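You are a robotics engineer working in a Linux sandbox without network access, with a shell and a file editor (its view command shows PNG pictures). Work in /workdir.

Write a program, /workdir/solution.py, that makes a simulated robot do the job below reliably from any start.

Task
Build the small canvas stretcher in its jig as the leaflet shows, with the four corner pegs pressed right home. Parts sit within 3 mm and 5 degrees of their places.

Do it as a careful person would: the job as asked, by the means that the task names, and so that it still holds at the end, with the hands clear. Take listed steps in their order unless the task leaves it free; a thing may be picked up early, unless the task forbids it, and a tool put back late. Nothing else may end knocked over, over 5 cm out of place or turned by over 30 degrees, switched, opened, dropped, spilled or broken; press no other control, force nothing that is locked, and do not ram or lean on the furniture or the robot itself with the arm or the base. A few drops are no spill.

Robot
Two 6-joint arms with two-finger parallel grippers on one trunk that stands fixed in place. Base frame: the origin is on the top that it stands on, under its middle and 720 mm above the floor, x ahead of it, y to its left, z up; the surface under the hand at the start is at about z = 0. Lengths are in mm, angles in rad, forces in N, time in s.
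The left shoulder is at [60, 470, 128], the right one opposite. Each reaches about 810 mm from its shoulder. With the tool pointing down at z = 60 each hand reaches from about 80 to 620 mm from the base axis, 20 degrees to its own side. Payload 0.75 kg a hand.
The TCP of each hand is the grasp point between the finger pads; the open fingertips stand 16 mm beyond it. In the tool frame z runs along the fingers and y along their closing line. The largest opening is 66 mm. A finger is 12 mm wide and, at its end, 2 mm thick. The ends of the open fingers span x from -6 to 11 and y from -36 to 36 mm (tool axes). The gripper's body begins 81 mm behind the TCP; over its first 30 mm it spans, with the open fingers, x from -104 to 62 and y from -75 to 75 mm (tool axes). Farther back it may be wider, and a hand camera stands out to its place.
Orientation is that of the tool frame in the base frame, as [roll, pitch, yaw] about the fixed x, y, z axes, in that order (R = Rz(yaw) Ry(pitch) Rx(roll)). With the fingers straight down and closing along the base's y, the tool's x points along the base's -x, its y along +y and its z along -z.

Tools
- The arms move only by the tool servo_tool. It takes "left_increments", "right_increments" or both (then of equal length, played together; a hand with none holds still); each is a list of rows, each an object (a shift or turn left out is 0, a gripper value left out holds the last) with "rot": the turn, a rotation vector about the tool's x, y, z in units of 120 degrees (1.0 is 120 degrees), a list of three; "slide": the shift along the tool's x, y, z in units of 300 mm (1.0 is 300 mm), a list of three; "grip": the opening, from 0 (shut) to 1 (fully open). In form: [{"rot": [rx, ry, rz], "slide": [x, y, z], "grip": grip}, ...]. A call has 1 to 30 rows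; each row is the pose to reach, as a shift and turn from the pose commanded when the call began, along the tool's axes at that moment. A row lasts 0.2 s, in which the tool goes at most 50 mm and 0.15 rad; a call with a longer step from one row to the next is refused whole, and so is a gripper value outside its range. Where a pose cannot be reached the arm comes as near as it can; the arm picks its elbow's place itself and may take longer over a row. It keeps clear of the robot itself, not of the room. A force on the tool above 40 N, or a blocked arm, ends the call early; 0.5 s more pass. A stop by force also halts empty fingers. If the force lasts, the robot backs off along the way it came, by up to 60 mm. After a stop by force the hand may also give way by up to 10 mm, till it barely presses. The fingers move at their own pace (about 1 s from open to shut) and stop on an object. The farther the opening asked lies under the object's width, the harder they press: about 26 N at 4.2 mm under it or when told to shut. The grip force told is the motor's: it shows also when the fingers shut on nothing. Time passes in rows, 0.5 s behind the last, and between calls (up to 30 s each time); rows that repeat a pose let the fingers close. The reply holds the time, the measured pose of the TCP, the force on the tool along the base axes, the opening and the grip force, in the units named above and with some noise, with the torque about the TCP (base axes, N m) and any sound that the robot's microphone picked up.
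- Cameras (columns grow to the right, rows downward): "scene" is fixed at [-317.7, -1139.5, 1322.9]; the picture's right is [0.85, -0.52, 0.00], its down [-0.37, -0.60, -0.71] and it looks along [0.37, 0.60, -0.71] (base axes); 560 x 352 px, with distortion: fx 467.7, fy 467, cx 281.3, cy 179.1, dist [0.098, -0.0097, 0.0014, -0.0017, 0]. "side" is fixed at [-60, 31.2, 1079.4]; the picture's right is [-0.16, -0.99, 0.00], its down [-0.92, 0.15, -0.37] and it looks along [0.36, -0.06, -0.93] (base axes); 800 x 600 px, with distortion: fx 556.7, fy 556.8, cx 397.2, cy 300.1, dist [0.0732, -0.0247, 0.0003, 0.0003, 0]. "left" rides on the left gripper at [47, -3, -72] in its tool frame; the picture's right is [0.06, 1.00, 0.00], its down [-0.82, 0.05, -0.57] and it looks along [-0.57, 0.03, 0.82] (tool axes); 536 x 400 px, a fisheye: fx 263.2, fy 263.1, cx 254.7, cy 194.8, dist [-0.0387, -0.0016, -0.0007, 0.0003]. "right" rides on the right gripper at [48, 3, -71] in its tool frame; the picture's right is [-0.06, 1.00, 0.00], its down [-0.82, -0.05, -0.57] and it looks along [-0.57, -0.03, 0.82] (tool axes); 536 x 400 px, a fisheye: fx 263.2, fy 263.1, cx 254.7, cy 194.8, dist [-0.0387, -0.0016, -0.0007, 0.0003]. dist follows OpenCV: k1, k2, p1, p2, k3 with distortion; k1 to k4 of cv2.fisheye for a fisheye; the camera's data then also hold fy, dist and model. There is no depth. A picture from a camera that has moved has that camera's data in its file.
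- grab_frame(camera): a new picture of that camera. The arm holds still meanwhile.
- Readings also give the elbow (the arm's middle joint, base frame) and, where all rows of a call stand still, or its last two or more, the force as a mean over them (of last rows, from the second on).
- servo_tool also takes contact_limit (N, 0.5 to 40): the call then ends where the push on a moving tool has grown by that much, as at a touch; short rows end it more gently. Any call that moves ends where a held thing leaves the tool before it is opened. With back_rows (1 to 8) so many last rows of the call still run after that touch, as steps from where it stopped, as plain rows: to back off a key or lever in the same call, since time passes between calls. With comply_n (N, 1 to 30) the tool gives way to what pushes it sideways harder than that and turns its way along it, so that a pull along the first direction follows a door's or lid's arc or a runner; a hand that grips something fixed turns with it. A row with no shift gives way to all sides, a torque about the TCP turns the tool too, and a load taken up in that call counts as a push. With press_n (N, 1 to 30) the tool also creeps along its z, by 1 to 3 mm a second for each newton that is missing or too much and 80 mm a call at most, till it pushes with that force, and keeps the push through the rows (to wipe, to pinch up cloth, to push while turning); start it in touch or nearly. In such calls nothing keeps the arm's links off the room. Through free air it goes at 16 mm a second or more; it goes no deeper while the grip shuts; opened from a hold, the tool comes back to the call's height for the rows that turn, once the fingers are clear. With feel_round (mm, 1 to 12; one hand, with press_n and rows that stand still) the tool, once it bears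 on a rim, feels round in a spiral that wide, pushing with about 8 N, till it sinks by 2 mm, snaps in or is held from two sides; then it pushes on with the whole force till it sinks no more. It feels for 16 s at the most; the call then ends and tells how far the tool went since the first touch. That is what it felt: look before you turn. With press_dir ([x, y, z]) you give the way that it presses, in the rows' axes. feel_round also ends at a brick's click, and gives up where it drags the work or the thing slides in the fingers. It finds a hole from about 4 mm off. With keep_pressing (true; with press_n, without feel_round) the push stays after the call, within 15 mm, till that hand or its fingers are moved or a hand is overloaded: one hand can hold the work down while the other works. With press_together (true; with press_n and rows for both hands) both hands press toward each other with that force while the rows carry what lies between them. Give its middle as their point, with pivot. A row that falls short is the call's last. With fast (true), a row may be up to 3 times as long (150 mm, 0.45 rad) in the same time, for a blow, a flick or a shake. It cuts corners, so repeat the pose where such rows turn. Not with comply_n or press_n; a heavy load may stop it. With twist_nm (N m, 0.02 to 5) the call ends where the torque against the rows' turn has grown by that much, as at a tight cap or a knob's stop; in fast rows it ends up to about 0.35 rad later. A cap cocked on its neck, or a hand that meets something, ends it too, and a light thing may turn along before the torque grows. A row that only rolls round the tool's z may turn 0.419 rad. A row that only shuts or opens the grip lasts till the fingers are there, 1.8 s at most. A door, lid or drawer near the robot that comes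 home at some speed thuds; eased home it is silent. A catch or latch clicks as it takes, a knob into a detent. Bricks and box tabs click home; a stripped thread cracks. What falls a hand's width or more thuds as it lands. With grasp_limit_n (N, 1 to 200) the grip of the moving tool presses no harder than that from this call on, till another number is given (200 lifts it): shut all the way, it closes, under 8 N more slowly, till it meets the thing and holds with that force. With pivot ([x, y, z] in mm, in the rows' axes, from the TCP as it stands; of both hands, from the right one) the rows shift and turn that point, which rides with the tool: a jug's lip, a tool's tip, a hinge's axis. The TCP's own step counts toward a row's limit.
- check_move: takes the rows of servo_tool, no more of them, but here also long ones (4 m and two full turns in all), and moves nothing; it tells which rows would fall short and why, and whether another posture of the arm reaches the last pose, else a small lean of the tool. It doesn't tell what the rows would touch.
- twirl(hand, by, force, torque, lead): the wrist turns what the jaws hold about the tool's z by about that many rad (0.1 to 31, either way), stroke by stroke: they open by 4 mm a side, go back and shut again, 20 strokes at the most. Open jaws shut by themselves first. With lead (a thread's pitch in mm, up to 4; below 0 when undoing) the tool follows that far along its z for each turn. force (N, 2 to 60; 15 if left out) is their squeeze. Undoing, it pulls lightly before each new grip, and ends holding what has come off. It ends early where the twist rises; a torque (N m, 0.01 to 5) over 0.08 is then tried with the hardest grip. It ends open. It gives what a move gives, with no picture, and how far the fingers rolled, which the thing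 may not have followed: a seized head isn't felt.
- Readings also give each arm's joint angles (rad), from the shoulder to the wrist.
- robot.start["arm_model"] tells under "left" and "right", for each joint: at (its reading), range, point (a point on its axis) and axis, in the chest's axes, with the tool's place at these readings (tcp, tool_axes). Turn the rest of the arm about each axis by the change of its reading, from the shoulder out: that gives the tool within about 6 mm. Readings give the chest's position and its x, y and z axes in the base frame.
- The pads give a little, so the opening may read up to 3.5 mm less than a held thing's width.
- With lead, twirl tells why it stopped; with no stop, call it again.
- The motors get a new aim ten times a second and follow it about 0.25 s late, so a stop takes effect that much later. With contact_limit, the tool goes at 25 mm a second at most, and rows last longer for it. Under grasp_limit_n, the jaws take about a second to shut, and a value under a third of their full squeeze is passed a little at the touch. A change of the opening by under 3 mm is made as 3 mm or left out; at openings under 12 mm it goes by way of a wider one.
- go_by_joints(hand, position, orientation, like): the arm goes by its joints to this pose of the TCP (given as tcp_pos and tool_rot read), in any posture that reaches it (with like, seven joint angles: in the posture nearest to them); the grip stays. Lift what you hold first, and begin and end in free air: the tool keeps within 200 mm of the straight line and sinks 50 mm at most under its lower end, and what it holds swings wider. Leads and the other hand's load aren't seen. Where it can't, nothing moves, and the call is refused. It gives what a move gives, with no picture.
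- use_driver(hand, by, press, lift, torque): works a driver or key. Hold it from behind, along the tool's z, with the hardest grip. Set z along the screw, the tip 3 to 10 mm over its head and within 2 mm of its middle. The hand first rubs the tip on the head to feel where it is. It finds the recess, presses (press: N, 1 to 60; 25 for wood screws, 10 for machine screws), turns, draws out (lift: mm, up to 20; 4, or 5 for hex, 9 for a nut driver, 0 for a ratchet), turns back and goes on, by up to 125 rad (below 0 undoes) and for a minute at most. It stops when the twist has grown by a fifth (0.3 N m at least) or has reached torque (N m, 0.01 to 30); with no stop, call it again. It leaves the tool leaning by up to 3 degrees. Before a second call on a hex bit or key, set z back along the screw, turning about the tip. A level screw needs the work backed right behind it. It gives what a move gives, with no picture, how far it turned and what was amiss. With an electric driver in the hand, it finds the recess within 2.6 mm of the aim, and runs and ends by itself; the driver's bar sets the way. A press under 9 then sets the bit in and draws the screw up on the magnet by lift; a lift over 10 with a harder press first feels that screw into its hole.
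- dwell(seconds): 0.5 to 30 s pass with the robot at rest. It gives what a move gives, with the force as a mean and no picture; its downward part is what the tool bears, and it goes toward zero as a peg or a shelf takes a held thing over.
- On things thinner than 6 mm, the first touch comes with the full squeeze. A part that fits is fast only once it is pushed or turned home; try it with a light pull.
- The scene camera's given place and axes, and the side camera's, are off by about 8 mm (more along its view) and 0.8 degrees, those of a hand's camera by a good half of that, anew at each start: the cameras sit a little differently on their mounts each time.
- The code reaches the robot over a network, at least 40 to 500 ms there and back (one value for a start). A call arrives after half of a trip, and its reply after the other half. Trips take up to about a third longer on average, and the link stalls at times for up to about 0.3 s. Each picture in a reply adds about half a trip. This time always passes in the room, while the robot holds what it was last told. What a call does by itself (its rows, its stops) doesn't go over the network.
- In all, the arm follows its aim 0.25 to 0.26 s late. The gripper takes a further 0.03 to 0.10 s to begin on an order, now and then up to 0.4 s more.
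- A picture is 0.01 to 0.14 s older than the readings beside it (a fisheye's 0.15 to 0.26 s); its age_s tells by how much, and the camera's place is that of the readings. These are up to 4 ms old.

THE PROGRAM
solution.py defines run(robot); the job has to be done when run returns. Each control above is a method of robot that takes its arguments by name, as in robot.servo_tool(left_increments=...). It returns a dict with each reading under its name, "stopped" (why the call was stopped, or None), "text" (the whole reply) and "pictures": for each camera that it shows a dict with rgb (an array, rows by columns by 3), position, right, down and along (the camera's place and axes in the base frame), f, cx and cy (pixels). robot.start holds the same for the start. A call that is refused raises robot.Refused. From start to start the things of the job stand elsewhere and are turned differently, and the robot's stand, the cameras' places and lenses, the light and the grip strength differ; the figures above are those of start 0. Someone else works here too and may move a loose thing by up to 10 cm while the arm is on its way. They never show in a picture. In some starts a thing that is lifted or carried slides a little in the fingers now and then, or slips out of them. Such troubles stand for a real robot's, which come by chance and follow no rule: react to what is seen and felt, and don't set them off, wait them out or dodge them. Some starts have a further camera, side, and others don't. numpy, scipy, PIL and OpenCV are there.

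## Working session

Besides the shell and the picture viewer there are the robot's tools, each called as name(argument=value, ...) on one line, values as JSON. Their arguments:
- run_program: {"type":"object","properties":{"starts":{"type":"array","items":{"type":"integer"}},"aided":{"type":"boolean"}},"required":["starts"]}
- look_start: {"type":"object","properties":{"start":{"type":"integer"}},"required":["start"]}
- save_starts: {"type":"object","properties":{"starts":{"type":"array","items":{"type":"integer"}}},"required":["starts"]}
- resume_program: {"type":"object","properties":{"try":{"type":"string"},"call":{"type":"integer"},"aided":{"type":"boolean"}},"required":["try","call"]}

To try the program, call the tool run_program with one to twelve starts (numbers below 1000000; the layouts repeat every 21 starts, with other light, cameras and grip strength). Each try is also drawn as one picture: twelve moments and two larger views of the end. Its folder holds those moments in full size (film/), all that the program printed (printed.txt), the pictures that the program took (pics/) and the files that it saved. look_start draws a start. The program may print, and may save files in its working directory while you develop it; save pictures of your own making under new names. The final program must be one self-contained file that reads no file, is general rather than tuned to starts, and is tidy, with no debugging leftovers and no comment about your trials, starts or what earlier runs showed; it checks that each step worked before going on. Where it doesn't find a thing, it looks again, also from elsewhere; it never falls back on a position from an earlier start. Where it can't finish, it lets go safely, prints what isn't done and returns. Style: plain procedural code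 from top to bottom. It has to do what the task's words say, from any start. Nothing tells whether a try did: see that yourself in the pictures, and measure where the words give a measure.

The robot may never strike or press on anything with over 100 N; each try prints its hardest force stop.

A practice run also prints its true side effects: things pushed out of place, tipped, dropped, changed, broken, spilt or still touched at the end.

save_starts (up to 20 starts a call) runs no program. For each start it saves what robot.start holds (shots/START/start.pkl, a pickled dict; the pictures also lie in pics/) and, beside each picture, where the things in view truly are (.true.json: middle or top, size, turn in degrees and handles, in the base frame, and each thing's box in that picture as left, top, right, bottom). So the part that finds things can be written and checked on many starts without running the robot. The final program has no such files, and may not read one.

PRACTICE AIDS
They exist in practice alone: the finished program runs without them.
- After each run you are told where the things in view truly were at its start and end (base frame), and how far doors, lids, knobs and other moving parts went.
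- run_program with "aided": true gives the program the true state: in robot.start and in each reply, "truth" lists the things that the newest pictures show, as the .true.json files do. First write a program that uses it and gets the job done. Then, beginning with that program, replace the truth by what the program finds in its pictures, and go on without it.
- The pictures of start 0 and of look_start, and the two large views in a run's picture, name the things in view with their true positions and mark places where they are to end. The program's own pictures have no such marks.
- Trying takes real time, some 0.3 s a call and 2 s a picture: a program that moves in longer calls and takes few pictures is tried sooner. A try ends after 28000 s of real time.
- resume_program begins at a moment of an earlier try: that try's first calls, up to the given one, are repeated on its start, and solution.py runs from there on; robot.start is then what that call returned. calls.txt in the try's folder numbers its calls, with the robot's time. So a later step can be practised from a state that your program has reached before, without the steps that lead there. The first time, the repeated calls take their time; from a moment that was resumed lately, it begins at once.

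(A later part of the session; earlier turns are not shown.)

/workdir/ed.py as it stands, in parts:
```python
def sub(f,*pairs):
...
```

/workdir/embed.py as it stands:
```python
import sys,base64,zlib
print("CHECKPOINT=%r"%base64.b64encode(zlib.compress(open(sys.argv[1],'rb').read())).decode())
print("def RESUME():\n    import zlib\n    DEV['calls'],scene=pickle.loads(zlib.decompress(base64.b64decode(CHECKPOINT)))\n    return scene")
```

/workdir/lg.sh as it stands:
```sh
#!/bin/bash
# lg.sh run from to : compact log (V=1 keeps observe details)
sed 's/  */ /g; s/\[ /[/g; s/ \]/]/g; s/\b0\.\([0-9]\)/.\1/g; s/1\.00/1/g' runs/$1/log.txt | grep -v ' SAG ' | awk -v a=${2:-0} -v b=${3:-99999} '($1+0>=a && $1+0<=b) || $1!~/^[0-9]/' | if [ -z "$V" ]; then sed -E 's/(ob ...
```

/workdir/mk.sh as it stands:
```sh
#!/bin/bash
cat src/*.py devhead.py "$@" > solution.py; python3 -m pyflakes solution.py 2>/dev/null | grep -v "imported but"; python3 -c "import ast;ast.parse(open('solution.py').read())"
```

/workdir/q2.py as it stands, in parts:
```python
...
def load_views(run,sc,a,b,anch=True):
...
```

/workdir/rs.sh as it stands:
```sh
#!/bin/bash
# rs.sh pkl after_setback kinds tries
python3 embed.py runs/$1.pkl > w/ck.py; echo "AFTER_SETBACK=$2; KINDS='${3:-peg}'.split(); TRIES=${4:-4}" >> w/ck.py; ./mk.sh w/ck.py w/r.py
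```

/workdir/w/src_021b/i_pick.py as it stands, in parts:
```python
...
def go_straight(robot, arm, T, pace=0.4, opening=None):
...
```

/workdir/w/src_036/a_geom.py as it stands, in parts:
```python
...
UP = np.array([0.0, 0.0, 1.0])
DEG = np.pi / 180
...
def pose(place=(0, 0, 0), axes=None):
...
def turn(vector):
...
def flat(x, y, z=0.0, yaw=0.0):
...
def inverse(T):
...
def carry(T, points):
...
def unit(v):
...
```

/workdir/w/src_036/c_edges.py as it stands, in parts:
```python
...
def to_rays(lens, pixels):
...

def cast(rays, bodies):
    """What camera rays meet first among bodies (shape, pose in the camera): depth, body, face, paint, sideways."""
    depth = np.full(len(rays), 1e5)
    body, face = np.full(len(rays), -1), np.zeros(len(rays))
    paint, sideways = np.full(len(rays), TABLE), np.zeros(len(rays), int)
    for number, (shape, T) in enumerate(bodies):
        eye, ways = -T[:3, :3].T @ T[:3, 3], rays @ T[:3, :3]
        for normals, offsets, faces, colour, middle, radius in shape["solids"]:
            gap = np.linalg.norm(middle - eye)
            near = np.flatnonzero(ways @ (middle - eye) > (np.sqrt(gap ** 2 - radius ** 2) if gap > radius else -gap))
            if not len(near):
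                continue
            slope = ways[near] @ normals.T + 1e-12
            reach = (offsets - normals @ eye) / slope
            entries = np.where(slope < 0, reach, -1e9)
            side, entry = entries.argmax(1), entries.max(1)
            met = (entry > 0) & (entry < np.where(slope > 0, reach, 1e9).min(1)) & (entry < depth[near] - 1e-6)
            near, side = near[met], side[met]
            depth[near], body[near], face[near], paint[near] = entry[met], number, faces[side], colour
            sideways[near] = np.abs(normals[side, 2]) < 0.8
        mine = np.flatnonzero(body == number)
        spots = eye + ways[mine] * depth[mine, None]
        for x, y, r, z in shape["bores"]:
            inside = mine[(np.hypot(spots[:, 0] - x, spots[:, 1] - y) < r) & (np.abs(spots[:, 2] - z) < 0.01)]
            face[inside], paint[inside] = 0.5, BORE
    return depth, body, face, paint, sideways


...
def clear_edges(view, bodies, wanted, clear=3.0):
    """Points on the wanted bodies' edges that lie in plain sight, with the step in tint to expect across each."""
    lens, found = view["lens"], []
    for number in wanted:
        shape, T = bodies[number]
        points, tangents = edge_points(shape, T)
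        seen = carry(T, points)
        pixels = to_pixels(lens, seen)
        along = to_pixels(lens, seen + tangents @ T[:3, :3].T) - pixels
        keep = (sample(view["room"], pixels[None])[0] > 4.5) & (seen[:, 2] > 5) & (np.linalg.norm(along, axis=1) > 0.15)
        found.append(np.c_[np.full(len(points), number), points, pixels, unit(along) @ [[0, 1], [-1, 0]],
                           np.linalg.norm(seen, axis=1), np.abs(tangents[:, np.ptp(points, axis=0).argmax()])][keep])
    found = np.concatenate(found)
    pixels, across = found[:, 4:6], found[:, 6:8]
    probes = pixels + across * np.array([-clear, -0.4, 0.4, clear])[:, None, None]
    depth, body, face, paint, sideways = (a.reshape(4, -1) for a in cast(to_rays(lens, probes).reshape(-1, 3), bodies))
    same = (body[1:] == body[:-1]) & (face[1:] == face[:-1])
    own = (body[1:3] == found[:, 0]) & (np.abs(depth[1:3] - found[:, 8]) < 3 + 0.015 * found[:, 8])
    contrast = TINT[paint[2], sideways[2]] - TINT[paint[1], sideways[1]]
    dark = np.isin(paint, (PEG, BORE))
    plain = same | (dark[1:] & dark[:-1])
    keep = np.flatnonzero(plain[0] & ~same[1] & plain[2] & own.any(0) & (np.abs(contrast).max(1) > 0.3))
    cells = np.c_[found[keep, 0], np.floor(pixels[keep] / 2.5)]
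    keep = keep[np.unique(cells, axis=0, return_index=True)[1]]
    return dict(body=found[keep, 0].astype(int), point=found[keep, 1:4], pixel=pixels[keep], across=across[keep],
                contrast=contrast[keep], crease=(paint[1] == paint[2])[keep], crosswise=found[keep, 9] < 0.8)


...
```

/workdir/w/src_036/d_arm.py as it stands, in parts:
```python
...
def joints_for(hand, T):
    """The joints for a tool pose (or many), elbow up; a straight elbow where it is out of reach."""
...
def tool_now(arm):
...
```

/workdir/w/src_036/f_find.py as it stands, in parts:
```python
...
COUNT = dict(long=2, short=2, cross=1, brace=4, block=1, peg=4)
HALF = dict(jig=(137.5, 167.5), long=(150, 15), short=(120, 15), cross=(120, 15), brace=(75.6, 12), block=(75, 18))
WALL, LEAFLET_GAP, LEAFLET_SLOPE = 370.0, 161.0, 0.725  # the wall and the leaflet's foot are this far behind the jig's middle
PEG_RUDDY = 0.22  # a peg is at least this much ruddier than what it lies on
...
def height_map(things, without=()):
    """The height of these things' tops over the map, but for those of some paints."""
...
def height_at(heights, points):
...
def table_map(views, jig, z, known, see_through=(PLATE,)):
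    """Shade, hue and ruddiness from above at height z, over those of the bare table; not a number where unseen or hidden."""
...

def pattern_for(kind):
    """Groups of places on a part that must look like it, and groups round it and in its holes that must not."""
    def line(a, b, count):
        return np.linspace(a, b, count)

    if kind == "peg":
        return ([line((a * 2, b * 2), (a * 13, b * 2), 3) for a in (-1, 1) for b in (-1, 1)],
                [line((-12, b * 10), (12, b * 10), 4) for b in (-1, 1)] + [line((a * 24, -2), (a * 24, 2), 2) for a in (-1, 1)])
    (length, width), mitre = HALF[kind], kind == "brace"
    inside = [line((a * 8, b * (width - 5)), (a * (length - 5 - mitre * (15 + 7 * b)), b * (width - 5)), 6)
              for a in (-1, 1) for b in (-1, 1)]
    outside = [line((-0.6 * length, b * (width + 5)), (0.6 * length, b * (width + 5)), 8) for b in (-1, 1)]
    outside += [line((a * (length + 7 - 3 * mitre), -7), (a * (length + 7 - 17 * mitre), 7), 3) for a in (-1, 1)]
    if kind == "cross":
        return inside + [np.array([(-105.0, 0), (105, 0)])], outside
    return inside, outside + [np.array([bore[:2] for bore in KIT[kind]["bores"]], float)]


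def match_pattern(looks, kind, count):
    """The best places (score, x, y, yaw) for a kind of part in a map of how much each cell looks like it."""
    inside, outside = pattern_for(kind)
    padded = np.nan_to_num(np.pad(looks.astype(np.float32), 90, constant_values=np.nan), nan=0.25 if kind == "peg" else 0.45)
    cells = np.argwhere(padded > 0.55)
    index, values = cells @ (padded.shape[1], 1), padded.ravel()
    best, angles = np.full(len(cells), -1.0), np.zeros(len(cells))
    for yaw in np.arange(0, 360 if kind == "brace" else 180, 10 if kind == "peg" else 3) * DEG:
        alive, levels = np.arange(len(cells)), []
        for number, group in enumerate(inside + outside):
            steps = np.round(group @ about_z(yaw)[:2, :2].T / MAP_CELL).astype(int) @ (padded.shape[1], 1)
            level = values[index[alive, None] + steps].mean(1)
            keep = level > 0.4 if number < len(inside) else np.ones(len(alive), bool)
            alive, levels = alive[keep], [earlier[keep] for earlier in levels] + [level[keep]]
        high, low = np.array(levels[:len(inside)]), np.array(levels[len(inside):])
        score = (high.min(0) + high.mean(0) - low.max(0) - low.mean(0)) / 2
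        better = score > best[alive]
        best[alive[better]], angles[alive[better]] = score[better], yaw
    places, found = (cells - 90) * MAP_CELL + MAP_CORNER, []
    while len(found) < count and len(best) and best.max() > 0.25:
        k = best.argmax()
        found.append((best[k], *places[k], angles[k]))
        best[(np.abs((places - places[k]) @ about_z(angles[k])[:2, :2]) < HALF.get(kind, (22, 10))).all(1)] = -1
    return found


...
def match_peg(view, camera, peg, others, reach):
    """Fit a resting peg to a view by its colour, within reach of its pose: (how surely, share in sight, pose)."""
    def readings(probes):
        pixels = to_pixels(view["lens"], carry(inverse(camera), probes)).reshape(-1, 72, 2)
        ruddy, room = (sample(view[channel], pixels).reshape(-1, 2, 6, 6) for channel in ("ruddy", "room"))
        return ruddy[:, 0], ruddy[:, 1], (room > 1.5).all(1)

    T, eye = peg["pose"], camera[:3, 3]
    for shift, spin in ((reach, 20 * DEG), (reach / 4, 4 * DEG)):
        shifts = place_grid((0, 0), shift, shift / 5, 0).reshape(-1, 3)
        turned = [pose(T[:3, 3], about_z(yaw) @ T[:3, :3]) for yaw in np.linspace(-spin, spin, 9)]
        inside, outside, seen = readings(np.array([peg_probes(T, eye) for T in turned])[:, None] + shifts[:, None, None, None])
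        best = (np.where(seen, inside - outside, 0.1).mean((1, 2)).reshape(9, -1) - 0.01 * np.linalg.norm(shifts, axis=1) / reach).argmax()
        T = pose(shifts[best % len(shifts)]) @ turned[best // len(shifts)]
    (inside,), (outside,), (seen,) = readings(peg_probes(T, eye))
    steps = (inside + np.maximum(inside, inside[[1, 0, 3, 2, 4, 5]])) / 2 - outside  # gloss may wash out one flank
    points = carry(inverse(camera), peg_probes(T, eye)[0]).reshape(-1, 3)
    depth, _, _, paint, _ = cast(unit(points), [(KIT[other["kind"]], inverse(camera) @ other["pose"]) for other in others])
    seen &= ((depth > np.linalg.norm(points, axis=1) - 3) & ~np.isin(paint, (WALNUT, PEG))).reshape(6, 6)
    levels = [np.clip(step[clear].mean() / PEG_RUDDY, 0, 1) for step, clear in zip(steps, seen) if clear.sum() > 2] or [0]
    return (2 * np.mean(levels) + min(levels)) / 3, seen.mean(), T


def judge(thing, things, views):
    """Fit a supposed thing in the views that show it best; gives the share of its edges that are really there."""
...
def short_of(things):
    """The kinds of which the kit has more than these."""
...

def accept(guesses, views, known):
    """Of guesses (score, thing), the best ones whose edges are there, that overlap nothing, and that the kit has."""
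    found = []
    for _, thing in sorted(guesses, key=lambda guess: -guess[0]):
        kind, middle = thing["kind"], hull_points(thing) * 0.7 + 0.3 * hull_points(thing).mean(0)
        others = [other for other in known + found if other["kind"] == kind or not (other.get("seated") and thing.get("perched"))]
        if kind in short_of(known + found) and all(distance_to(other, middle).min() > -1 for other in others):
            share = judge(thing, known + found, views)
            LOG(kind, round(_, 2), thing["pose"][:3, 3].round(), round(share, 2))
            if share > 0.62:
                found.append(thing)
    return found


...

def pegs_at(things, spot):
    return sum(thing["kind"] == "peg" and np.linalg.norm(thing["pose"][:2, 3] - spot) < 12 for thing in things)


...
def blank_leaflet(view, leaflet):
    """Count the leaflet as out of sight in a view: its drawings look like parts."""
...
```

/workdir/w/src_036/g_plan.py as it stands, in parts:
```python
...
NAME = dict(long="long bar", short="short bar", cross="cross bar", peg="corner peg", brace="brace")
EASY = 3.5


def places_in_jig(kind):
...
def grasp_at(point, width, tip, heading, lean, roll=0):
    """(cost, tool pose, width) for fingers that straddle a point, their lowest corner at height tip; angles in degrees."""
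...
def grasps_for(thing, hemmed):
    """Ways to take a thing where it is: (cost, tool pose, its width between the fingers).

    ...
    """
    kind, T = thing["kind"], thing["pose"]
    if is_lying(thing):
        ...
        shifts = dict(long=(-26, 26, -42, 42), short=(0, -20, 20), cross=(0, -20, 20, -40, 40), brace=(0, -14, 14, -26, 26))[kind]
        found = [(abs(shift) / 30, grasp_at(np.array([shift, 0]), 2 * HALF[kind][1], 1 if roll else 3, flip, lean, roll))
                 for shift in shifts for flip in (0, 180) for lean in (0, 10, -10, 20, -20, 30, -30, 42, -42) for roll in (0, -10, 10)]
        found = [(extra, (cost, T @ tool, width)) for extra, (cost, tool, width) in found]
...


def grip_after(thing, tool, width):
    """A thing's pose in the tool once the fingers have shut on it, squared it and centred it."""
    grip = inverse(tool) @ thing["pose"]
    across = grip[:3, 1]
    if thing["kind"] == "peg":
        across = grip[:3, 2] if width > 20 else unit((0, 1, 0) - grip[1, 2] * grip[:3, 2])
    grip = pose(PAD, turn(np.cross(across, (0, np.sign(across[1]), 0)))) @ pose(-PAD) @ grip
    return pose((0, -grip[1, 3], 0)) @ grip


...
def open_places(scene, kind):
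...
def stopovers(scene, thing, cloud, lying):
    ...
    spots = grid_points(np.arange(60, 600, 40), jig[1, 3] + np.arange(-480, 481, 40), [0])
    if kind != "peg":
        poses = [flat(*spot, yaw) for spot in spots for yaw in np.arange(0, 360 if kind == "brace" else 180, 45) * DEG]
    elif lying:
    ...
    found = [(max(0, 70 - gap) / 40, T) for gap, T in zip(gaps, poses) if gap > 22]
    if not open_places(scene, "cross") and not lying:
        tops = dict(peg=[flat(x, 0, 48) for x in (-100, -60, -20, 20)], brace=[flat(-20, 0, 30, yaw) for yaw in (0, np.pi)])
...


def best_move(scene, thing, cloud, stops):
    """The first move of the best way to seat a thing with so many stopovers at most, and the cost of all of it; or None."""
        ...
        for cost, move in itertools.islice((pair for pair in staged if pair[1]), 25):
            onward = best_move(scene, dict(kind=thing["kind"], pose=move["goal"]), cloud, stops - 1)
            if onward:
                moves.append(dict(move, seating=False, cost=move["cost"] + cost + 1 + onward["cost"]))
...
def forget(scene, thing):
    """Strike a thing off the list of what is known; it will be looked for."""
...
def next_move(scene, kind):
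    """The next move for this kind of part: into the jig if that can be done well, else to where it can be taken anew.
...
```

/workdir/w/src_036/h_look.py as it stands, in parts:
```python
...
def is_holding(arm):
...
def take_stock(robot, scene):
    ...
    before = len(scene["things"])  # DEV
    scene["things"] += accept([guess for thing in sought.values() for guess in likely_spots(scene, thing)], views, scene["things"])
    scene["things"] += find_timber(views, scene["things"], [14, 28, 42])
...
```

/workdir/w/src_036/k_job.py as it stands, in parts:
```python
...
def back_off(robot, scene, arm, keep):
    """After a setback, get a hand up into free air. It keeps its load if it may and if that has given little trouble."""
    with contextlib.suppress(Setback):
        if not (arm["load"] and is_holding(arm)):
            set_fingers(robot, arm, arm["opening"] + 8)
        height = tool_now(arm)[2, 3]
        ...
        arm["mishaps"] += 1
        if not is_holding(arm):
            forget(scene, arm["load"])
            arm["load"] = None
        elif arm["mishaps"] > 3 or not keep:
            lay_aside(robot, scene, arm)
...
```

```bash
cd /workdir; ./lg.sh 036_start86 455 490 | grep -v '^ \[' | cut -c1-150; sed -n '477,484p' runs/036_start86/calls.txt | cut -c1-200; ./lg.sh 036_start99 496 518 | grep -v '^ \[' | cut -c1-150;  python3 - <<'EOF'
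import pickle
for f in ('runs/036_start86/s479.pkl','runs/036_start86/s488.pkl','runs/036_start99/s508.pkl','runs/036_start99/s518.pkl'):
    _,sc=pickle.load(open(f,'rb')); print(f,[(a['opening'],a.get('width'),bool(a['load'])) for a in sc['arms']])
EOF
python3 mont.py w/m.png 3 0.4 runs/036_start86/v089.jpg runs/036_start86/v090.jpg runs/036_start99/v103.jpg runs/036_start99/v104.jpg runs/036_start58/v104.jpg runs/036_start58/v105.jpg
```

```text
455 838 observe peg pe:23/.96/1 thing [.3 .24 .22 -1.32 -.14 -0.] #84
455 838 seated? [.3 .24 .22 -1.32 -.14 -0.]
457 838 MOVE peg right [505.7 -260.51 5.02] [100. 190.78 18.] False 30 60 4.04
462 856 observe peg pe:63/1/1 thing [-.02 -.99 .17 -.25 -0. 0.] #85
462 856 match 1.0 1 [0. -.97 .51 1. 0. -0.]
465 862 observe peg pe:67/1/1 thing [-.02 .3 -.26 -1.02 -0. 0.] #86
465 862 match 1.0 1 [-0. .68 -.12 0. 0. 0.]
465 862 near [-.14 -.9 22.68]
466 864 at grasp [.34 -1.03 -.07] [.5 -.3 .8]
468 867 closed [-1.05 4.68 -.85] [-1.7 1. 4.] 8.60
470 872 lifted [2.8 1.7 .9] 8.60
471 872 observe peg pe:42/.98/.96 thing [-2.67 -1.93 2.16 .16 -.33 -.33] #87
475 886 observe peg pe:41/.95/.92 thing [-.13 -.15 1.22 .02 .1 -0.] #88
478 892 observe peg pe:41/.95/.92 thing [-.05 -.14 1.21 .08 .11 -0.] #89
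479 894 STOPPED servo_tool stopped in row 5 (right hand): the held thing left the tool; the commanded pose is now the measured one
479 894 SETBACK stopped in row 5 (right hand): the held thing left the tool; the commanded pose is now the measured one
485 901 MOVE peg right [101.38 191.84 93.17] [180. 230.78 18.] False 59 59 2.23
488 910 observe peg pe:40/.00/.08 thing [-.94 1.6 3.48 -.47 -.38 .18] #90
488 910 LOAD SEARCH .28 .34 [.63 -.02 -17.11 -.01 -.04 -0.]
488 910 observe peg pe:31/.45/.75 thing [-.61 1.54 3.44 -.44 -.43 .18] #91
488 910 SETBACK the corner peg has shifted too far in the fingers
477 891.5 s servo_tool
478 891.6 s grab_frame
479 894.0 s servo_tool
480 895.0 s servo_tool
481 895.9 s go_by_joints
482 897.1 s servo_tool
483 900.4 s servo_tool
484 901.2 s go_by_joints
497 1020 MOVE peg right [612.25 -269.15 5.] [580. -368.65 5.] False 37 30 11.34
501 1030 observe peg pe:59/.88/.67 thing [.01 -6.9 1.67 4.82 0. -0.] #102
501 1030 match 1.0 1 [0. -6.56 1.16 4. 0. -0.]
504 1036 observe peg pe:65/.91/.75 thing [.01 -.04 .57 .22 0. -0.] #103
504 1036 match 1.0 1 [0. .45 .18 0. 0. 0.]
504 1036 near [-.44 -.96 22.49]
505 1039 at grasp [.49 -.58 1.74] [-.7 -.3 -.4]
507 1042 closed [.95 .29 2.1] [-3.5 -1.2 4.] 8.20
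508 1043 STOPPED servo_tool stopped in row 4 (right hand): the held thing left the tool; the commanded pose is now the measured one
508 1043 SETBACK stopped in row 4 (right hand): the held thing left the tool; the commanded pose is now the measured one
514 1051 MOVE peg right [615.77 -265.69 60.96] [231.02 -6.63 48.] False 36 62 2.19
518 1065 observe peg pe:35/.31/.48 thing [1.5 -.19 1.75 -.27 .31 -.05] #104
518 1065 LOAD SEARCH .49 .49 [.06 -.07 -.02 .02 -0. 0.]
518 1065 observe peg pe:33/.30/.48 thing [1.43 -.27 1.84 -.25 .31 -.05] #105
518 1065 SETBACK the corner peg is not seen in the fingers
runs/036_start86/s479.pkl [(66.0, 30, False), (0.0, 10, True)]
runs/036_start86/s488.pkl [(66.0, 30, False), (8.1, 10, True)]
runs/036_start99/s508.pkl [(65.7, 10, False), (0.0, 10, True)]
runs/036_start99/s518.pkl [(65.7, 10, False), (8.1, 10, True)]
```

View /workdir/w/m.png

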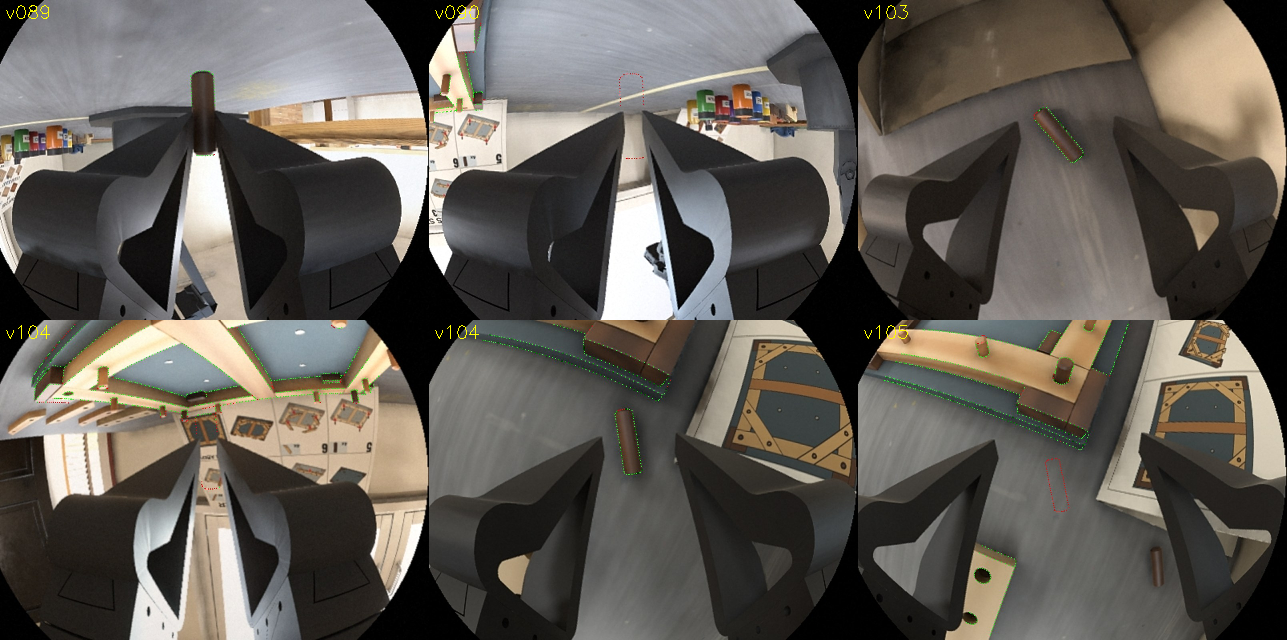

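```bash
cd /workdir; cat > /tmp/e.py <<'EOF'
from ed import sub
sub('k_job.py', '''    with contextlib.suppress(Setback):
        if not (arm["load"] and is_holding(arm)):
            set_fingers''', '''    if arm["load"] and not is_holding(arm):
        arm["load"]["pose"] = tool_now(arm) @ arm["grip"]
        forget(scene, arm["load"])
        arm["load"] = None
    with contextlib.suppress(Setback):
        if not arm["load"]:
            set_fingers''', '''        if not is_holding(arm):
            forget(scene, arm["load"])
            arm["load"] = None
        elif arm["mishaps"] > 3 or not keep:''', '''        if arm["mishaps"] > 3 or not keep:''')
sub('c_edges.py', '''def cast(rays, bodies):
    """What camera rays meet first among bodies (shape, pose in the camera): depth, body, face, paint, sideways."""''',
'''def cast(view, rays, bodies):
    """What a view's rays meet first among bodies (shape, pose in the camera): depth, body, face, paint, sideways."""''',
'''np.abs(normals[side, 2]) < 0.8''', '''np.abs(normals[side] @ (view["camera"] @ T)[2, :3]) < 0.8''',
'''cast(to_rays(''', '''cast(view, to_rays(''')
sub('f_find.py', '''cast(unit(points)''', '''cast(view, unit(points)''',
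'''WALL, LEAFLET_GAP''', '''THICKNESS = dict(long=18, short=18, cross=18, brace=12)
WALL, LEAFLET_GAP''',
'''def pattern_for(kind):''', '''def pattern_for(kind, toppled):''',
'''    (length, width), mitre = HALF[kind], kind == "brace"
''', '''    (length, width), mitre = HALF[kind], kind == "brace"
    if toppled:
        return ([line((a * 8, 0), (a * (length - 6 - 20 * mitre), 0), 9) for a in (-1, 1)],
                [line((-0.6 * length, b * 18), (0.6 * length, b * 18), 8) for b in (-1, 1)]
                + [line((a * (length + 7), -5), (a * (length + 7), 5), 3) for a in (-1, 1)])
''',
'''def match_pattern(looks, kind, count):''', '''def match_pattern(looks, kind, count, toppled=False):''',
'''pattern_for(kind)
''', '''pattern_for(kind, toppled)
''',
'''def accept(guesses, views, known):''', '''def accept(guesses, views, known, least=0.62):''', '''share > 0.62''', '''share > least''',
'''def pegs_at(''', '''def find_toppled(views, known):
    """The missing bars and braces that have fallen onto a long edge; toppled tells which edge is up."""
    heights, guesses = height_map(known), []
    for kind in [kind for kind in short_of(known) if kind in THICKNESS]:
        shade, hue, _ = table_map(views, known[0]["pose"], 2 * HALF[kind][1], known).transpose(2, 0, 1)
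        for score, x, y, yaw in match_pattern(np.clip(shade + 0.5 * hue, -0.1, 1), kind, COUNT[kind] + 2, True):
            floor = np.maximum(height_at(heights, carry(flat(x, y, 0, yaw), np.outer((-1, 0, 1), (0.8 * HALF[kind][0], 0, 0)))), 0).mean()
            for side, aside in itertools.product((1, -1), (0, 5, -5)):
                T = flat(x, y, floor, yaw) @ pose((0, aside + side * THICKNESS[kind] / 2, HALF[kind][1]), turn((side * np.pi / 2, 0, 0)))
                guesses.append((score, dict(kind=kind, pose=T, toppled=side, perched=floor > 1)))
    return accept(guesses, views, known, 0.8)


def pegs_at(''')
EOF
PYTHONPATH=. python3 /tmp/e.py; grep -n "cast(" src/*.py; cat > r1.py <<'EOF'
from q2 import *
import re
run='036_start60'
_,sc=pickle.load(open(f'runs/{run}/s277.pkl','rb'))
_,sc0=pickle.load(open(f'runs/{run}/s157.pkl','rb'))
st=[int(l.split()[0]) for l in open(f'runs/{run}/log.txt') if ' stock ' in l]
st=[s for s in st if s>200]; print(st)
for b in st[:int(sys.argv[1])]:
    s=sc if b>277 else sc0
    known=[t for t in s['things'] if not (t['kind']=='short' and t['pose'][1,3]<-180)]
    V=load_views(run,s,b-44 if b!=242 else 203,b)
    for v in V: blank_leaflet(v,s['leaflet'])
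    t=time.time(); F=find_toppled(V,known); print(b,len(V),[(f['pose'][:3,3].round(),f['toppled']) for f in F],round(time.time()-t,1))
EOF
python3 r1.py 6
```

```text
src/c_edges.py:69:def cast(view, rays, bodies):
src/c_edges.py:126:    depth, body, face, paint, sideways = (a.reshape(4, -1) for a in cast(view, to_rays(lens, probes).reshape(-1, 3), bodies))
src/f_find.py:181:    depth, _, _, paint, _ = cast(view, unit(points), [(KIT[other["kind"]], inverse(camera) @ other["pose"]) for other in others])
[202, 242, 327, 371, 415, 461, 505, 557, 598, 643, 694, 735, 779, 830, 871, 915, 966, 1006, 1050, 1101, 1141, 1186, 1237, 1277, 1322, 1373, 1414, 1460, 1511, 1551, 1595, 1646, 1686, 1730, 1782, 1822, 1866, 1918, 1969, 2011, 2055]
short 0.96 [ 337. -217.   15.] 0.99
202 12 [(array([ 337., -217.,   15.]), 1)] 4.1
short 0.98 [ 335. -220.   15.] 0.25
short 0.98 [ 335. -217.   15.] 0.92
242 12 [(array([ 335., -217.,   15.]), 1)] 4.1
short 1.0 [ 335. -224.   15.] 0.25
short 1.0 [ 336. -217.   15.] 0.97
327 12 [(array([ 336., -217.,   15.]), 1)] 4.0
short 1.02 [ 336. -218.   15.] 0.99
371 13 [(array([ 336., -218.,   15.]), 1)] 4.2
short 0.99 [ 335. -217.   15.] 0.91
415 13 [(array([ 335., -217.,   15.]), 1)] 3.8
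short 0.94 [ 335. -235.   15.] 0.7
short 0.94 [ 335. -244.   15.] 0.31
short 0.94 [ 334. -235.   15.] 0.73
short 0.94 [ 336. -217.   15.] 0.99
461 12 [(array([ 336., -217.,   15.]), -1)] 3.1
```

```bash
cd /workdir; cat > /tmp/e.py <<'EOF'
from ed import sub
sub('f_find.py', '''            for side, aside in itertools.product((1, -1), (0, 5, -5)):
                T = flat(x, y, floor, yaw) @ pose((0, aside + side * THICKNESS[kind] / 2, HALF[kind][1]), turn((side * np.pi / 2, 0, 0)))
                guesses.append((score, dict(kind=kind, pose=T, toppled=side, perched=floor > 1)))
''', '''            ways = [dict(kind=kind, toppled=side, perched=floor > 1, pose=flat(x, y, floor, yaw) @ tipped(kind, side, 90, aside))
                    for side in (1, -1) for aside in (0, 6, -6) if score > 0.5]
            guesses += [(score, thing) for thing in sorted(ways, key=lambda thing: judge(thing, known, views))[-1:]]
''', '''def find_toppled(''', '''def tipped(kind, side, angle, aside=0):
    """A part's pose when it is raised onto one lower edge by this angle (degrees), with its middle over the x axis."""
    T = pose(axes=turn((side * angle * DEG, 0, 0)))
    return pose((0, aside - T[1, 2] * THICKNESS[kind] / 2, HALF[kind][1] * np.sin(angle * DEG))) @ T


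def find_toppled(''')
sub('h_look.py', '''    scene["things"] += accept([guess''', '''    scene["things"] += find_toppled(views, scene["things"])
    scene["things"] += accept([guess''')
sub('g_plan.py', '''EASY = 3.5
''', '''EASY = 3.5
RIGHTING = 40  # a toppled part is let go at this many degrees from flat, and falls the rest
''', '''        found = [(abs(shift) / 30, grasp_at(np.array([shift, 0]), 2 * HALF[kind][1], 1 if roll else 3, flip, lean, roll))
''', '''        width, tip = 2 * HALF[kind][1], 3
        if thing.get("toppled"):
            T, width, tip = T @ inverse(tipped(kind, thing["toppled"], 90)), THICKNESS[kind], width - 12
        found = [(abs(shift) / 30, grasp_at(np.array([shift, 0]), width, tip - 2 * bool(roll), flip, lean, roll))
''', '''    across = grip[:3, 1]
    if thing["kind"] == "peg":''', '''    across, middle = grip[:3, 1], np.zeros(3)
    if thing.get("toppled"):
        across, middle = grip[:3, 2], UP * width / 2
    elif thing["kind"] == "peg":''', '''pose((0, -grip[1, 3], 0)) @ grip''', '''pose((0, -carry(grip, middle)[1], 0)) @ grip''',
'''    if kind != "peg":
        poses = [flat(*spot, yaw) for''', '''    if thing.get("toppled"):
        poses = [flat(*spot, yaw) @ tipped(kind, thing["toppled"], RIGHTING) for spot in spots for yaw in np.arange(0, 360, 45) * DEG]
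    elif kind != "peg":
        poses = [flat(*spot, yaw) for''',
'''    if not open_places(scene, "cross") and not lying:''', '''    if not (open_places(scene, "cross") or lying or thing.get("toppled")):''',
'''            onward = best_move(scene, dict(kind=thing["kind"], pose=move["goal"]), cloud, stops - 1)
''', '''            onward = dict(cost=0) if thing.get("toppled") else best_move(scene, dict(kind=thing["kind"], pose=move["goal"]), cloud, stops - 1)
''')
sub('i_pick.py', '''    arm["load"] = None
    start = tool_now(arm)
''', '''    thing, arm["load"] = arm["load"], None
    if side := thing.pop("toppled", 0):  # it leans on the lower finger till that is drawn back
        thing["pose"] = thing["pose"] @ inverse(tipped(thing["kind"], side, RIGHTING)) @ pose((0, 9 * side, 0))
        go_straight(robot, arm, tool_now(arm) @ pose((0, 0, -22)), 0.2)
    start = tool_now(arm)
''')
EOF
PYTHONPATH=. python3 /tmp/e.py; python3 r1.py 2; cat w/r.py; cat > r2.py <<'EOF'
from q2 import *
_,sc=pickle.load(open('runs/036_start60/s277.pkl','rb'))
V=load_views('036_start60',sc,283,327)
for v in V: blank_leaflet(v,sc['leaflet'])
F=find_toppled(V,sc['things']); sc['things']+=F
print(tipped('short',1,40), carry(tipped('short',1,40),(0,-15,0)), carry(tipped('short',-1,40),(0,15,0)))
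t=time.time(); m=next_move(sc,'short'); print(time.time()-t, {k:v for k,v in m.items() if k not in('thing','arm')}, m['arm']['hand'], joints_for(m['arm']['hand'],m['put']))
EOF
python3 r2.py
```

```text
[202, 242, 327, 371, 415, 461, 505, 557, 598, 643, 694, 735, 779, 830, 871, 915, 966, 1006, 1050, 1101, 1141, 1186, 1237, 1277, 1322, 1373, 1414, 1460, 1511, 1551, 1595, 1646, 1686, 1730, 1782, 1822, 1866, 1918, 1969, 2011, 2055]
short 0.96 [ 337. -217.   15.] 0.99
202 12 [(array([ 337., -217.,   15.]), 1)] 3.8
short 0.98 [ 336. -216.   15.] 0.92
242 12 [(array([ 336., -216.,   15.]), 1)] 3.4
def run(robot):
    robot=Spy(robot); scene=RESUME(); arms=scene['arms']
    if 'leaflet' not in scene:
        jig=scene['things'][0]['pose']; scene['leaflet']=np.array([jig[0,3]+161,scene['room'][:1116,1].mean(),0])
    jig=scene['things'][0]['pose']
    if np.shape(scene['leaflet'])==(3,): scene['leaflet']=pose(scene['leaflet'],jig[:3,:3])
    scene['room']=room_points(jig,scene['leaflet'])
    try:
        for attempt in range(TRIES):
            try:
                if attempt or AFTER_SETBACK:
                    for arm in arms: back_off(robot,scene,arm,True)
                    if not any(arm['load'] for arm in arms): take_stock(robot,scene)
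                for kind in KINDS:
                    while open_places(scene,kind): make_move(robot,scene,kind)
                break
            except (Setback, robot.Refused) as trouble:
                print(f"Setback: {trouble}"); LOG("SETBACK", trouble); SAVE(scene)
    except Exception: LOG('CRASH',traceback.format_exc())
short 1.0 [ 336. -217.   15.] 0.97
[[ 1.    0.    0.    0.  ]
 [ 0.    0.77 -0.64  5.79]
 [ 0.    0.64  0.77  9.64]
 [ 0.    0.    0.    1.  ]] [ 0.   -5.71  0.  ] [0.   5.71 0.  ]
1.9302475452423096 {'pick': array([[   1.  ,   -0.02,    0.  ,  333.57],
       [  -0.02,   -1.  ,    0.  , -225.97],
       [   0.  ,   -0.  ,   -1.  ,   34.02],
       [   0.  ,    0.  ,    0.  ,    1.  ]]), 'put': array([[ -0.71,  -0.45,  -0.54,  72.06],
       [ -0.71,   0.45,   0.54, 190.12],
       [ -0.  ,   0.77,  -0.64,  28.75],
       [  0.  ,   0.  ,   0.  ,   1.  ]]), 'goal': array([[ -0.71,   0.54,  -0.45,  64.09],
       [ -0.71,  -0.54,   0.45, 194.55],
       [  0.  ,   0.64,   0.77,   9.64],
       [  0.  ,   0.  ,   0.  ,   1.  ]]), 'width': 18, 'opening': np.float64(36.0), 'leaving': 36, 'cost': np.float64(3.2382973974407596), 'seating': False} right [1.36 0.96 0.93 0.93 0.93 0.11]
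```

```bash
cd /workdir; ./rs.sh 036_start60/s277 True "short" 4; wc -c solution.py
```

```text
210717 solution.py
```

resume_program(try="036_start60", call=277)

```text
start 60: the program ran to its end; ended at 752 s after 157 calls; force stops 0; side effects: none; picture: runs/037_start60/film.png
truly, at the start (base frame, mm): long stretcher bar middle [290.0, 219.0, 17.0], turned -1.0 degrees; short stretcher bar middle [324.0, 477.0, 17.0], turned -177.0 degrees; long stretcher bar middle [298.0, 299.0, 17.0], turned -6.0 degrees; short stretcher bar middle [332.0, -215.0, 17.0], turned 0.0 degrees; cross bar middle [346.0, 382.0, 9.0], turned 6.0 degrees; small mitred brace middle [77.0, -216.0, 6.0], turned -75.0 degrees; small mitred brace middle [302.0, -479.0, 6.0], turned -17.0 degrees; small mitred brace middle [233.0, -345.0, 6.0], turned -110.0 degrees; small mitred brace middle [597.0, -384.0, 6.0], turned 34.0 degrees; corner peg middle [514.0, -174.0, 5.0], turned 171.0 degrees; corner peg middle [317.0, -271.0, 5.0], turned 137.0 degrees; corner peg middle [319.0, -332.0, 5.0], turned 111.0 degrees; corner peg middle [380.0, -322.0, 5.0], turned -137.0 degrees; green paint pot middle [323.0, 541.0, 28.0], turned -90.0 degrees; oil bottle middle [403.0, 613.0, 37.0], turned -90.0 degrees; red paint pot middle [323.0, 613.0, 28.0], turned -90.0 degrees
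truly, at the end (base frame, mm): long stretcher bar middle [433.0, 0.0, 29.0], turned 90.0 degrees; short stretcher bar middle [328.0, 135.0, 29.0], turned 0.0 degrees; long stretcher bar middle [223.0, 0.0, 29.0], turned -90.0 degrees; short stretcher bar middle [328.0, -134.0, 29.0], turned 180.0 degrees; cross bar middle [346.0, 382.0, 9.0], turned 6.0 degrees; small mitred brace middle [77.0, -216.0, 6.0], turned -75.0 degrees; small mitred brace middle [302.0, -479.0, 6.0], turned -17.0 degrees; small mitred brace middle [233.0, -345.0, 6.0], turned -110.0 degrees; small mitred brace middle [597.0, -384.0, 6.0], turned 34.0 degrees; corner peg middle [514.0, -174.0, 5.0], turned 171.0 degrees; corner peg middle [317.0, -271.0, 5.0], turned 137.0 degrees; corner peg middle [319.0, -332.0, 5.0], turned 111.0 degrees; corner peg middle [380.0, -322.0, 5.0], turned -137.0 degrees; green paint pot middle [323.0, 541.0, 28.0], turned -90.0 degrees; orange paint pot middle [243.0, 541.0, 28.0], turned -90.0 degrees; peg block middle [433.0, -335.0, 9.0], turned -90.0 degrees
```

```bash
cd /workdir; ./lg.sh 037_start60 | cut -c1-140 | head -32; python3 mont.py w/m.png 3 0.4 runs/037_start60/v00{2,3,6,7,8,9}.jpg
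```

```text
327 533 short .98 [336. -217. 15.] .98
327 533 standing [0. .01 0. 0.] [4.71 5.67 0. 0.]
327 533 stock [('short', ([336., -215., 165.]))] -> [('short', ([336., -217., 15.]))]
329 533 MOVE short right [336.31 -216.87 15.01] [60. 272.85 9.64] False 0 50 3.25
333 552 observe short sh:183/.97/.90 thing [.64 .02 -.01 -.01 .07 .01] #1
337 560 observe short sh:185/.97/.89 thing [.39 .03 .03 -.01 .02 .01] #2
337 560 near [1.42 .34 22.78]
338 563 at grasp [-.87 -.88 -.57] [-1.6 .5 -.6]
339 564 closed [-.87 -.77 -.37] [-.7 .2 .8] 17.00
341 569 lifted [.8 .3 -.8] 17.00
342 569 observe short sh:141/.99/.97 thing [-.52 -.49 -.78 -.72 -.02 .37] #3
346 579 observe short sh:142/.74/.85 thing [-.29 .17 0. -.68 .02 .46] #4
349 584 observe short sh:140/.81/.79 thing [-.27 -.31 .11 -.27 .07 .11] #5
352 589 observe short sh:139/.78/.78 thing [-.2 -.06 .07 -.31 -.06 .24] #6
353 592 set down [-.15 -.25 1.41 -.49 -.45 .29] [.6 -2.7 1.6]
360 601 observe short sh:175/.97/.95 thing [.54 2.8 -.02 .05 0. .58] #7
365 611 MOVE short left [60.39 272.19 -.02] [140. -81.36 0.] False 0 0 4.24
369 618 observe short sh:192/.98/.90 thing [1.28 -.23 -.03 -.01 .01 -.06] #8
372 623 observe short sh:197/.97/.90 thing [.17 -.21 -.01 0. -.02 .1] #9
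372 623 near [-.39 -.84 24.75]
373 626 at grasp [-.1 .86 -.74] [.3 -.9 -2.1]
374 627 closed [-.1 .66 -.64] [-.4 -.1 .6] 29.20
376 632 lifted [-1.3 1.9 -1.3] 29.20
377 632 observe short sh:175/.96/.88 thing [.18 .03 .25 -.19 -.08 -.01] #10
380 638 observe short sh:175/.95/.88 thing [-.33 -.25 -.2 .03 .14 .2] #11
383 644 observe short sh:174/.96/.87 thing [-.07 -.79 .02 -.06 .13 .35] #12
386 649 observe short sh:175/.96/.87 thing [.23 -.24 -.49 .02 .06 .2] #13
387 652 set down [-.15 1.68 .63 .95 -.01 -.07] [-1.4 6.4 -.5]
393 659 observe short sh:191/.99/.98 thing [-1.35 -.31 -.05 0. .01 -.8] #14
397 665 MOVE short right [139.54 -78.33 -.05] [332.93 -136.35 12.] True 0 0 .50
401 673 observe short sh:191/.97/.88 thing [-.85 .34 .06 .01 .02 -.28] #15
404 679 observe short sh:196/.97/.90 thing [-.11 -.24 -.08 .01 -0. .02] #16
```

View /workdir/w/m.png

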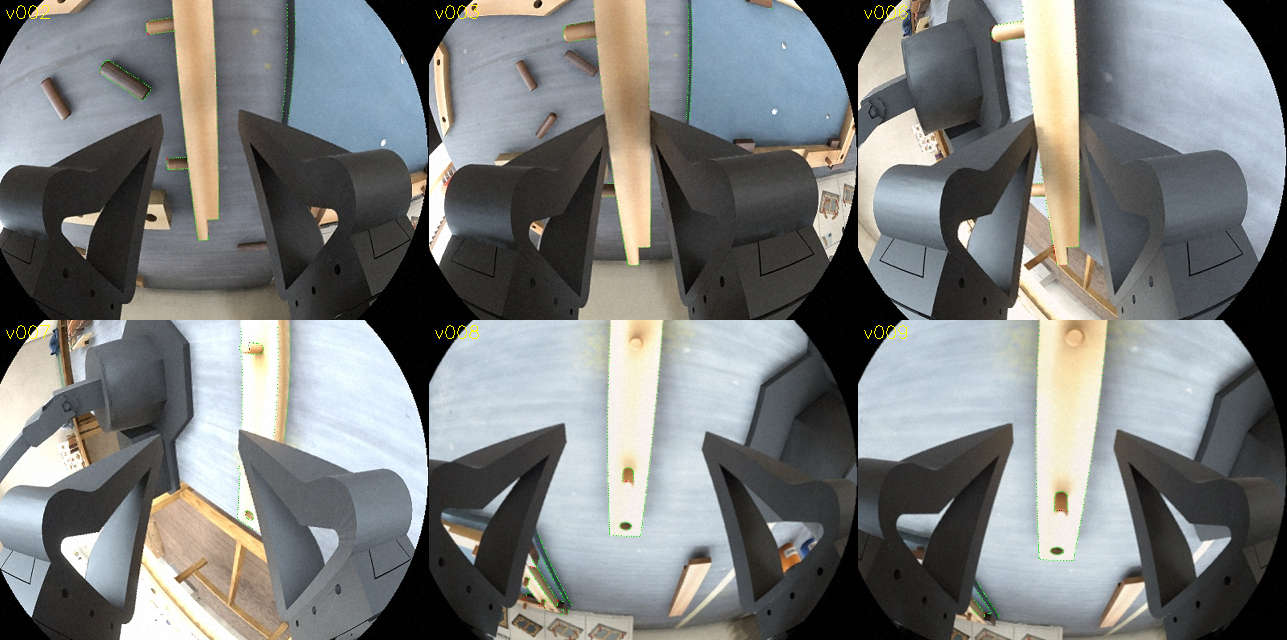

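```bash
cd /workdir; cat > /tmp/e.py <<'EOF'
from ed import sub
sub('g_plan.py', '''dict(cost=0) if thing.get("toppled") else best_move(scene, dict(kind=thing["kind"], pose=move["goal"]), cloud, stops - 1)''',
'''best_move(scene, dict(kind=thing["kind"], pose=once_let_go(thing, move["goal"])), cloud, stops - 1)''',
'''def best_move(''', '''def once_let_go(thing, T):
    """Where a part comes to rest that is let go at this pose: a toppled one falls flat."""
    side = thing.get("toppled")
    return T @ inverse(tipped(thing["kind"], side, RIGHTING)) @ pose((0, 9 * side, 0)) if side else T


def best_move(''')
sub('i_pick.py', '''    if side := thing.pop("toppled", 0):  # it leans on the lower finger till that is drawn back
        thing["pose"] = thing["pose"] @ inverse(tipped(thing["kind"], side, RIGHTING)) @ pose((0, 9 * side, 0))
''', '''    if thing.get("toppled"):  # it leans on the lower finger till that is drawn back
        thing.update(pose=once_let_go(thing, thing["pose"]), toppled=0)
''')
EOF
PYTHONPATH=. python3 /tmp/e.py; cat >> r2.py <<'EOF'
# synthetic toppled parts of every kind
import copy
sc['things']=[t for t in sc['things'] if not t.get('toppled')]
for kind in ('long','cross','brace'):
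  for side in (1,-1):
    s=copy.deepcopy(sc)
    th=[t for t in s['things'] if t['kind']==kind]
    s['things']=[t for t in s['things'] if t['kind']!=kind]
    x,y=(330,-218) if side>0 else (330,260)
    s['things'].append(dict(kind=kind,toppled=side,pose=flat(x,y,0,0.05)@tipped(kind,side,90)))
    t=time.time(); m=next_move(s,kind); g=grip_after(m['thing'],m['pick'],m['width'])
    print(kind,side,round(time.time()-t,1),m['arm']['hand'],m['pick'][:3,3],m['goal'][:3,3],round(m['cost'],1),np.degrees(np.arccos(-m['put'][2,2])).round(),g[:3,3],once_let_go(m['thing'],m['goal'])[2])
EOF
python3 r2.py | tail -9; ./mk.sh
```

```text
       [   1.  ,    0.  ,   -0.  , -121.36],
       [   0.  ,    0.64,    0.77,    9.64],
       [   0.  ,    0.  ,    0.  ,    1.  ]]), 'width': 18, 'opening': np.float64(36.0), 'leaving': 36, 'cost': np.float64(3.7696692439397985), 'seating': False} right [ 1.82  0.37  2.07 -0.93  1.19 -2.31]
long 1 2.7 right [ 358.46 -216.58   34.  ] [140.   272.85   9.64] 5.1 50.0 [28.5  9.  19. ] [ 0. -0.  1.  0.]
long -1 2.8 left [299.49 258.47  34.19] [134.21  78.64   9.64] 5.5 51.0 [26.75  9.   24.2 ] [0. 0. 1. 0.]
cross 1 3.0 right [ 332.5  -217.88   34.  ] [140.   272.85   9.64] 3.6 50.0 [ 2.5  9.  19. ] [ 0. -0.  1.  0.]
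cross -1 1.9 left [327.5  259.88  34.  ] [340.   352.85   9.64] 3.0 50.0 [ 2.5  9.  19. ] [0. 0. 1. 0.]
brace 1 4.4 right [ 327.5  -218.12   28.  ] [  96.14 -201.36    7.71] 2.6 50.0 [ 2.5 -6.  16. ] [ 0. -0.  1.  0.]
brace -1 4.7 left [332.5  260.12  28.  ] [ 96.14 198.64   7.71] 2.7 50.0 [ 2.5 -6.  16. ] [0. 0. 1. 0.]
```

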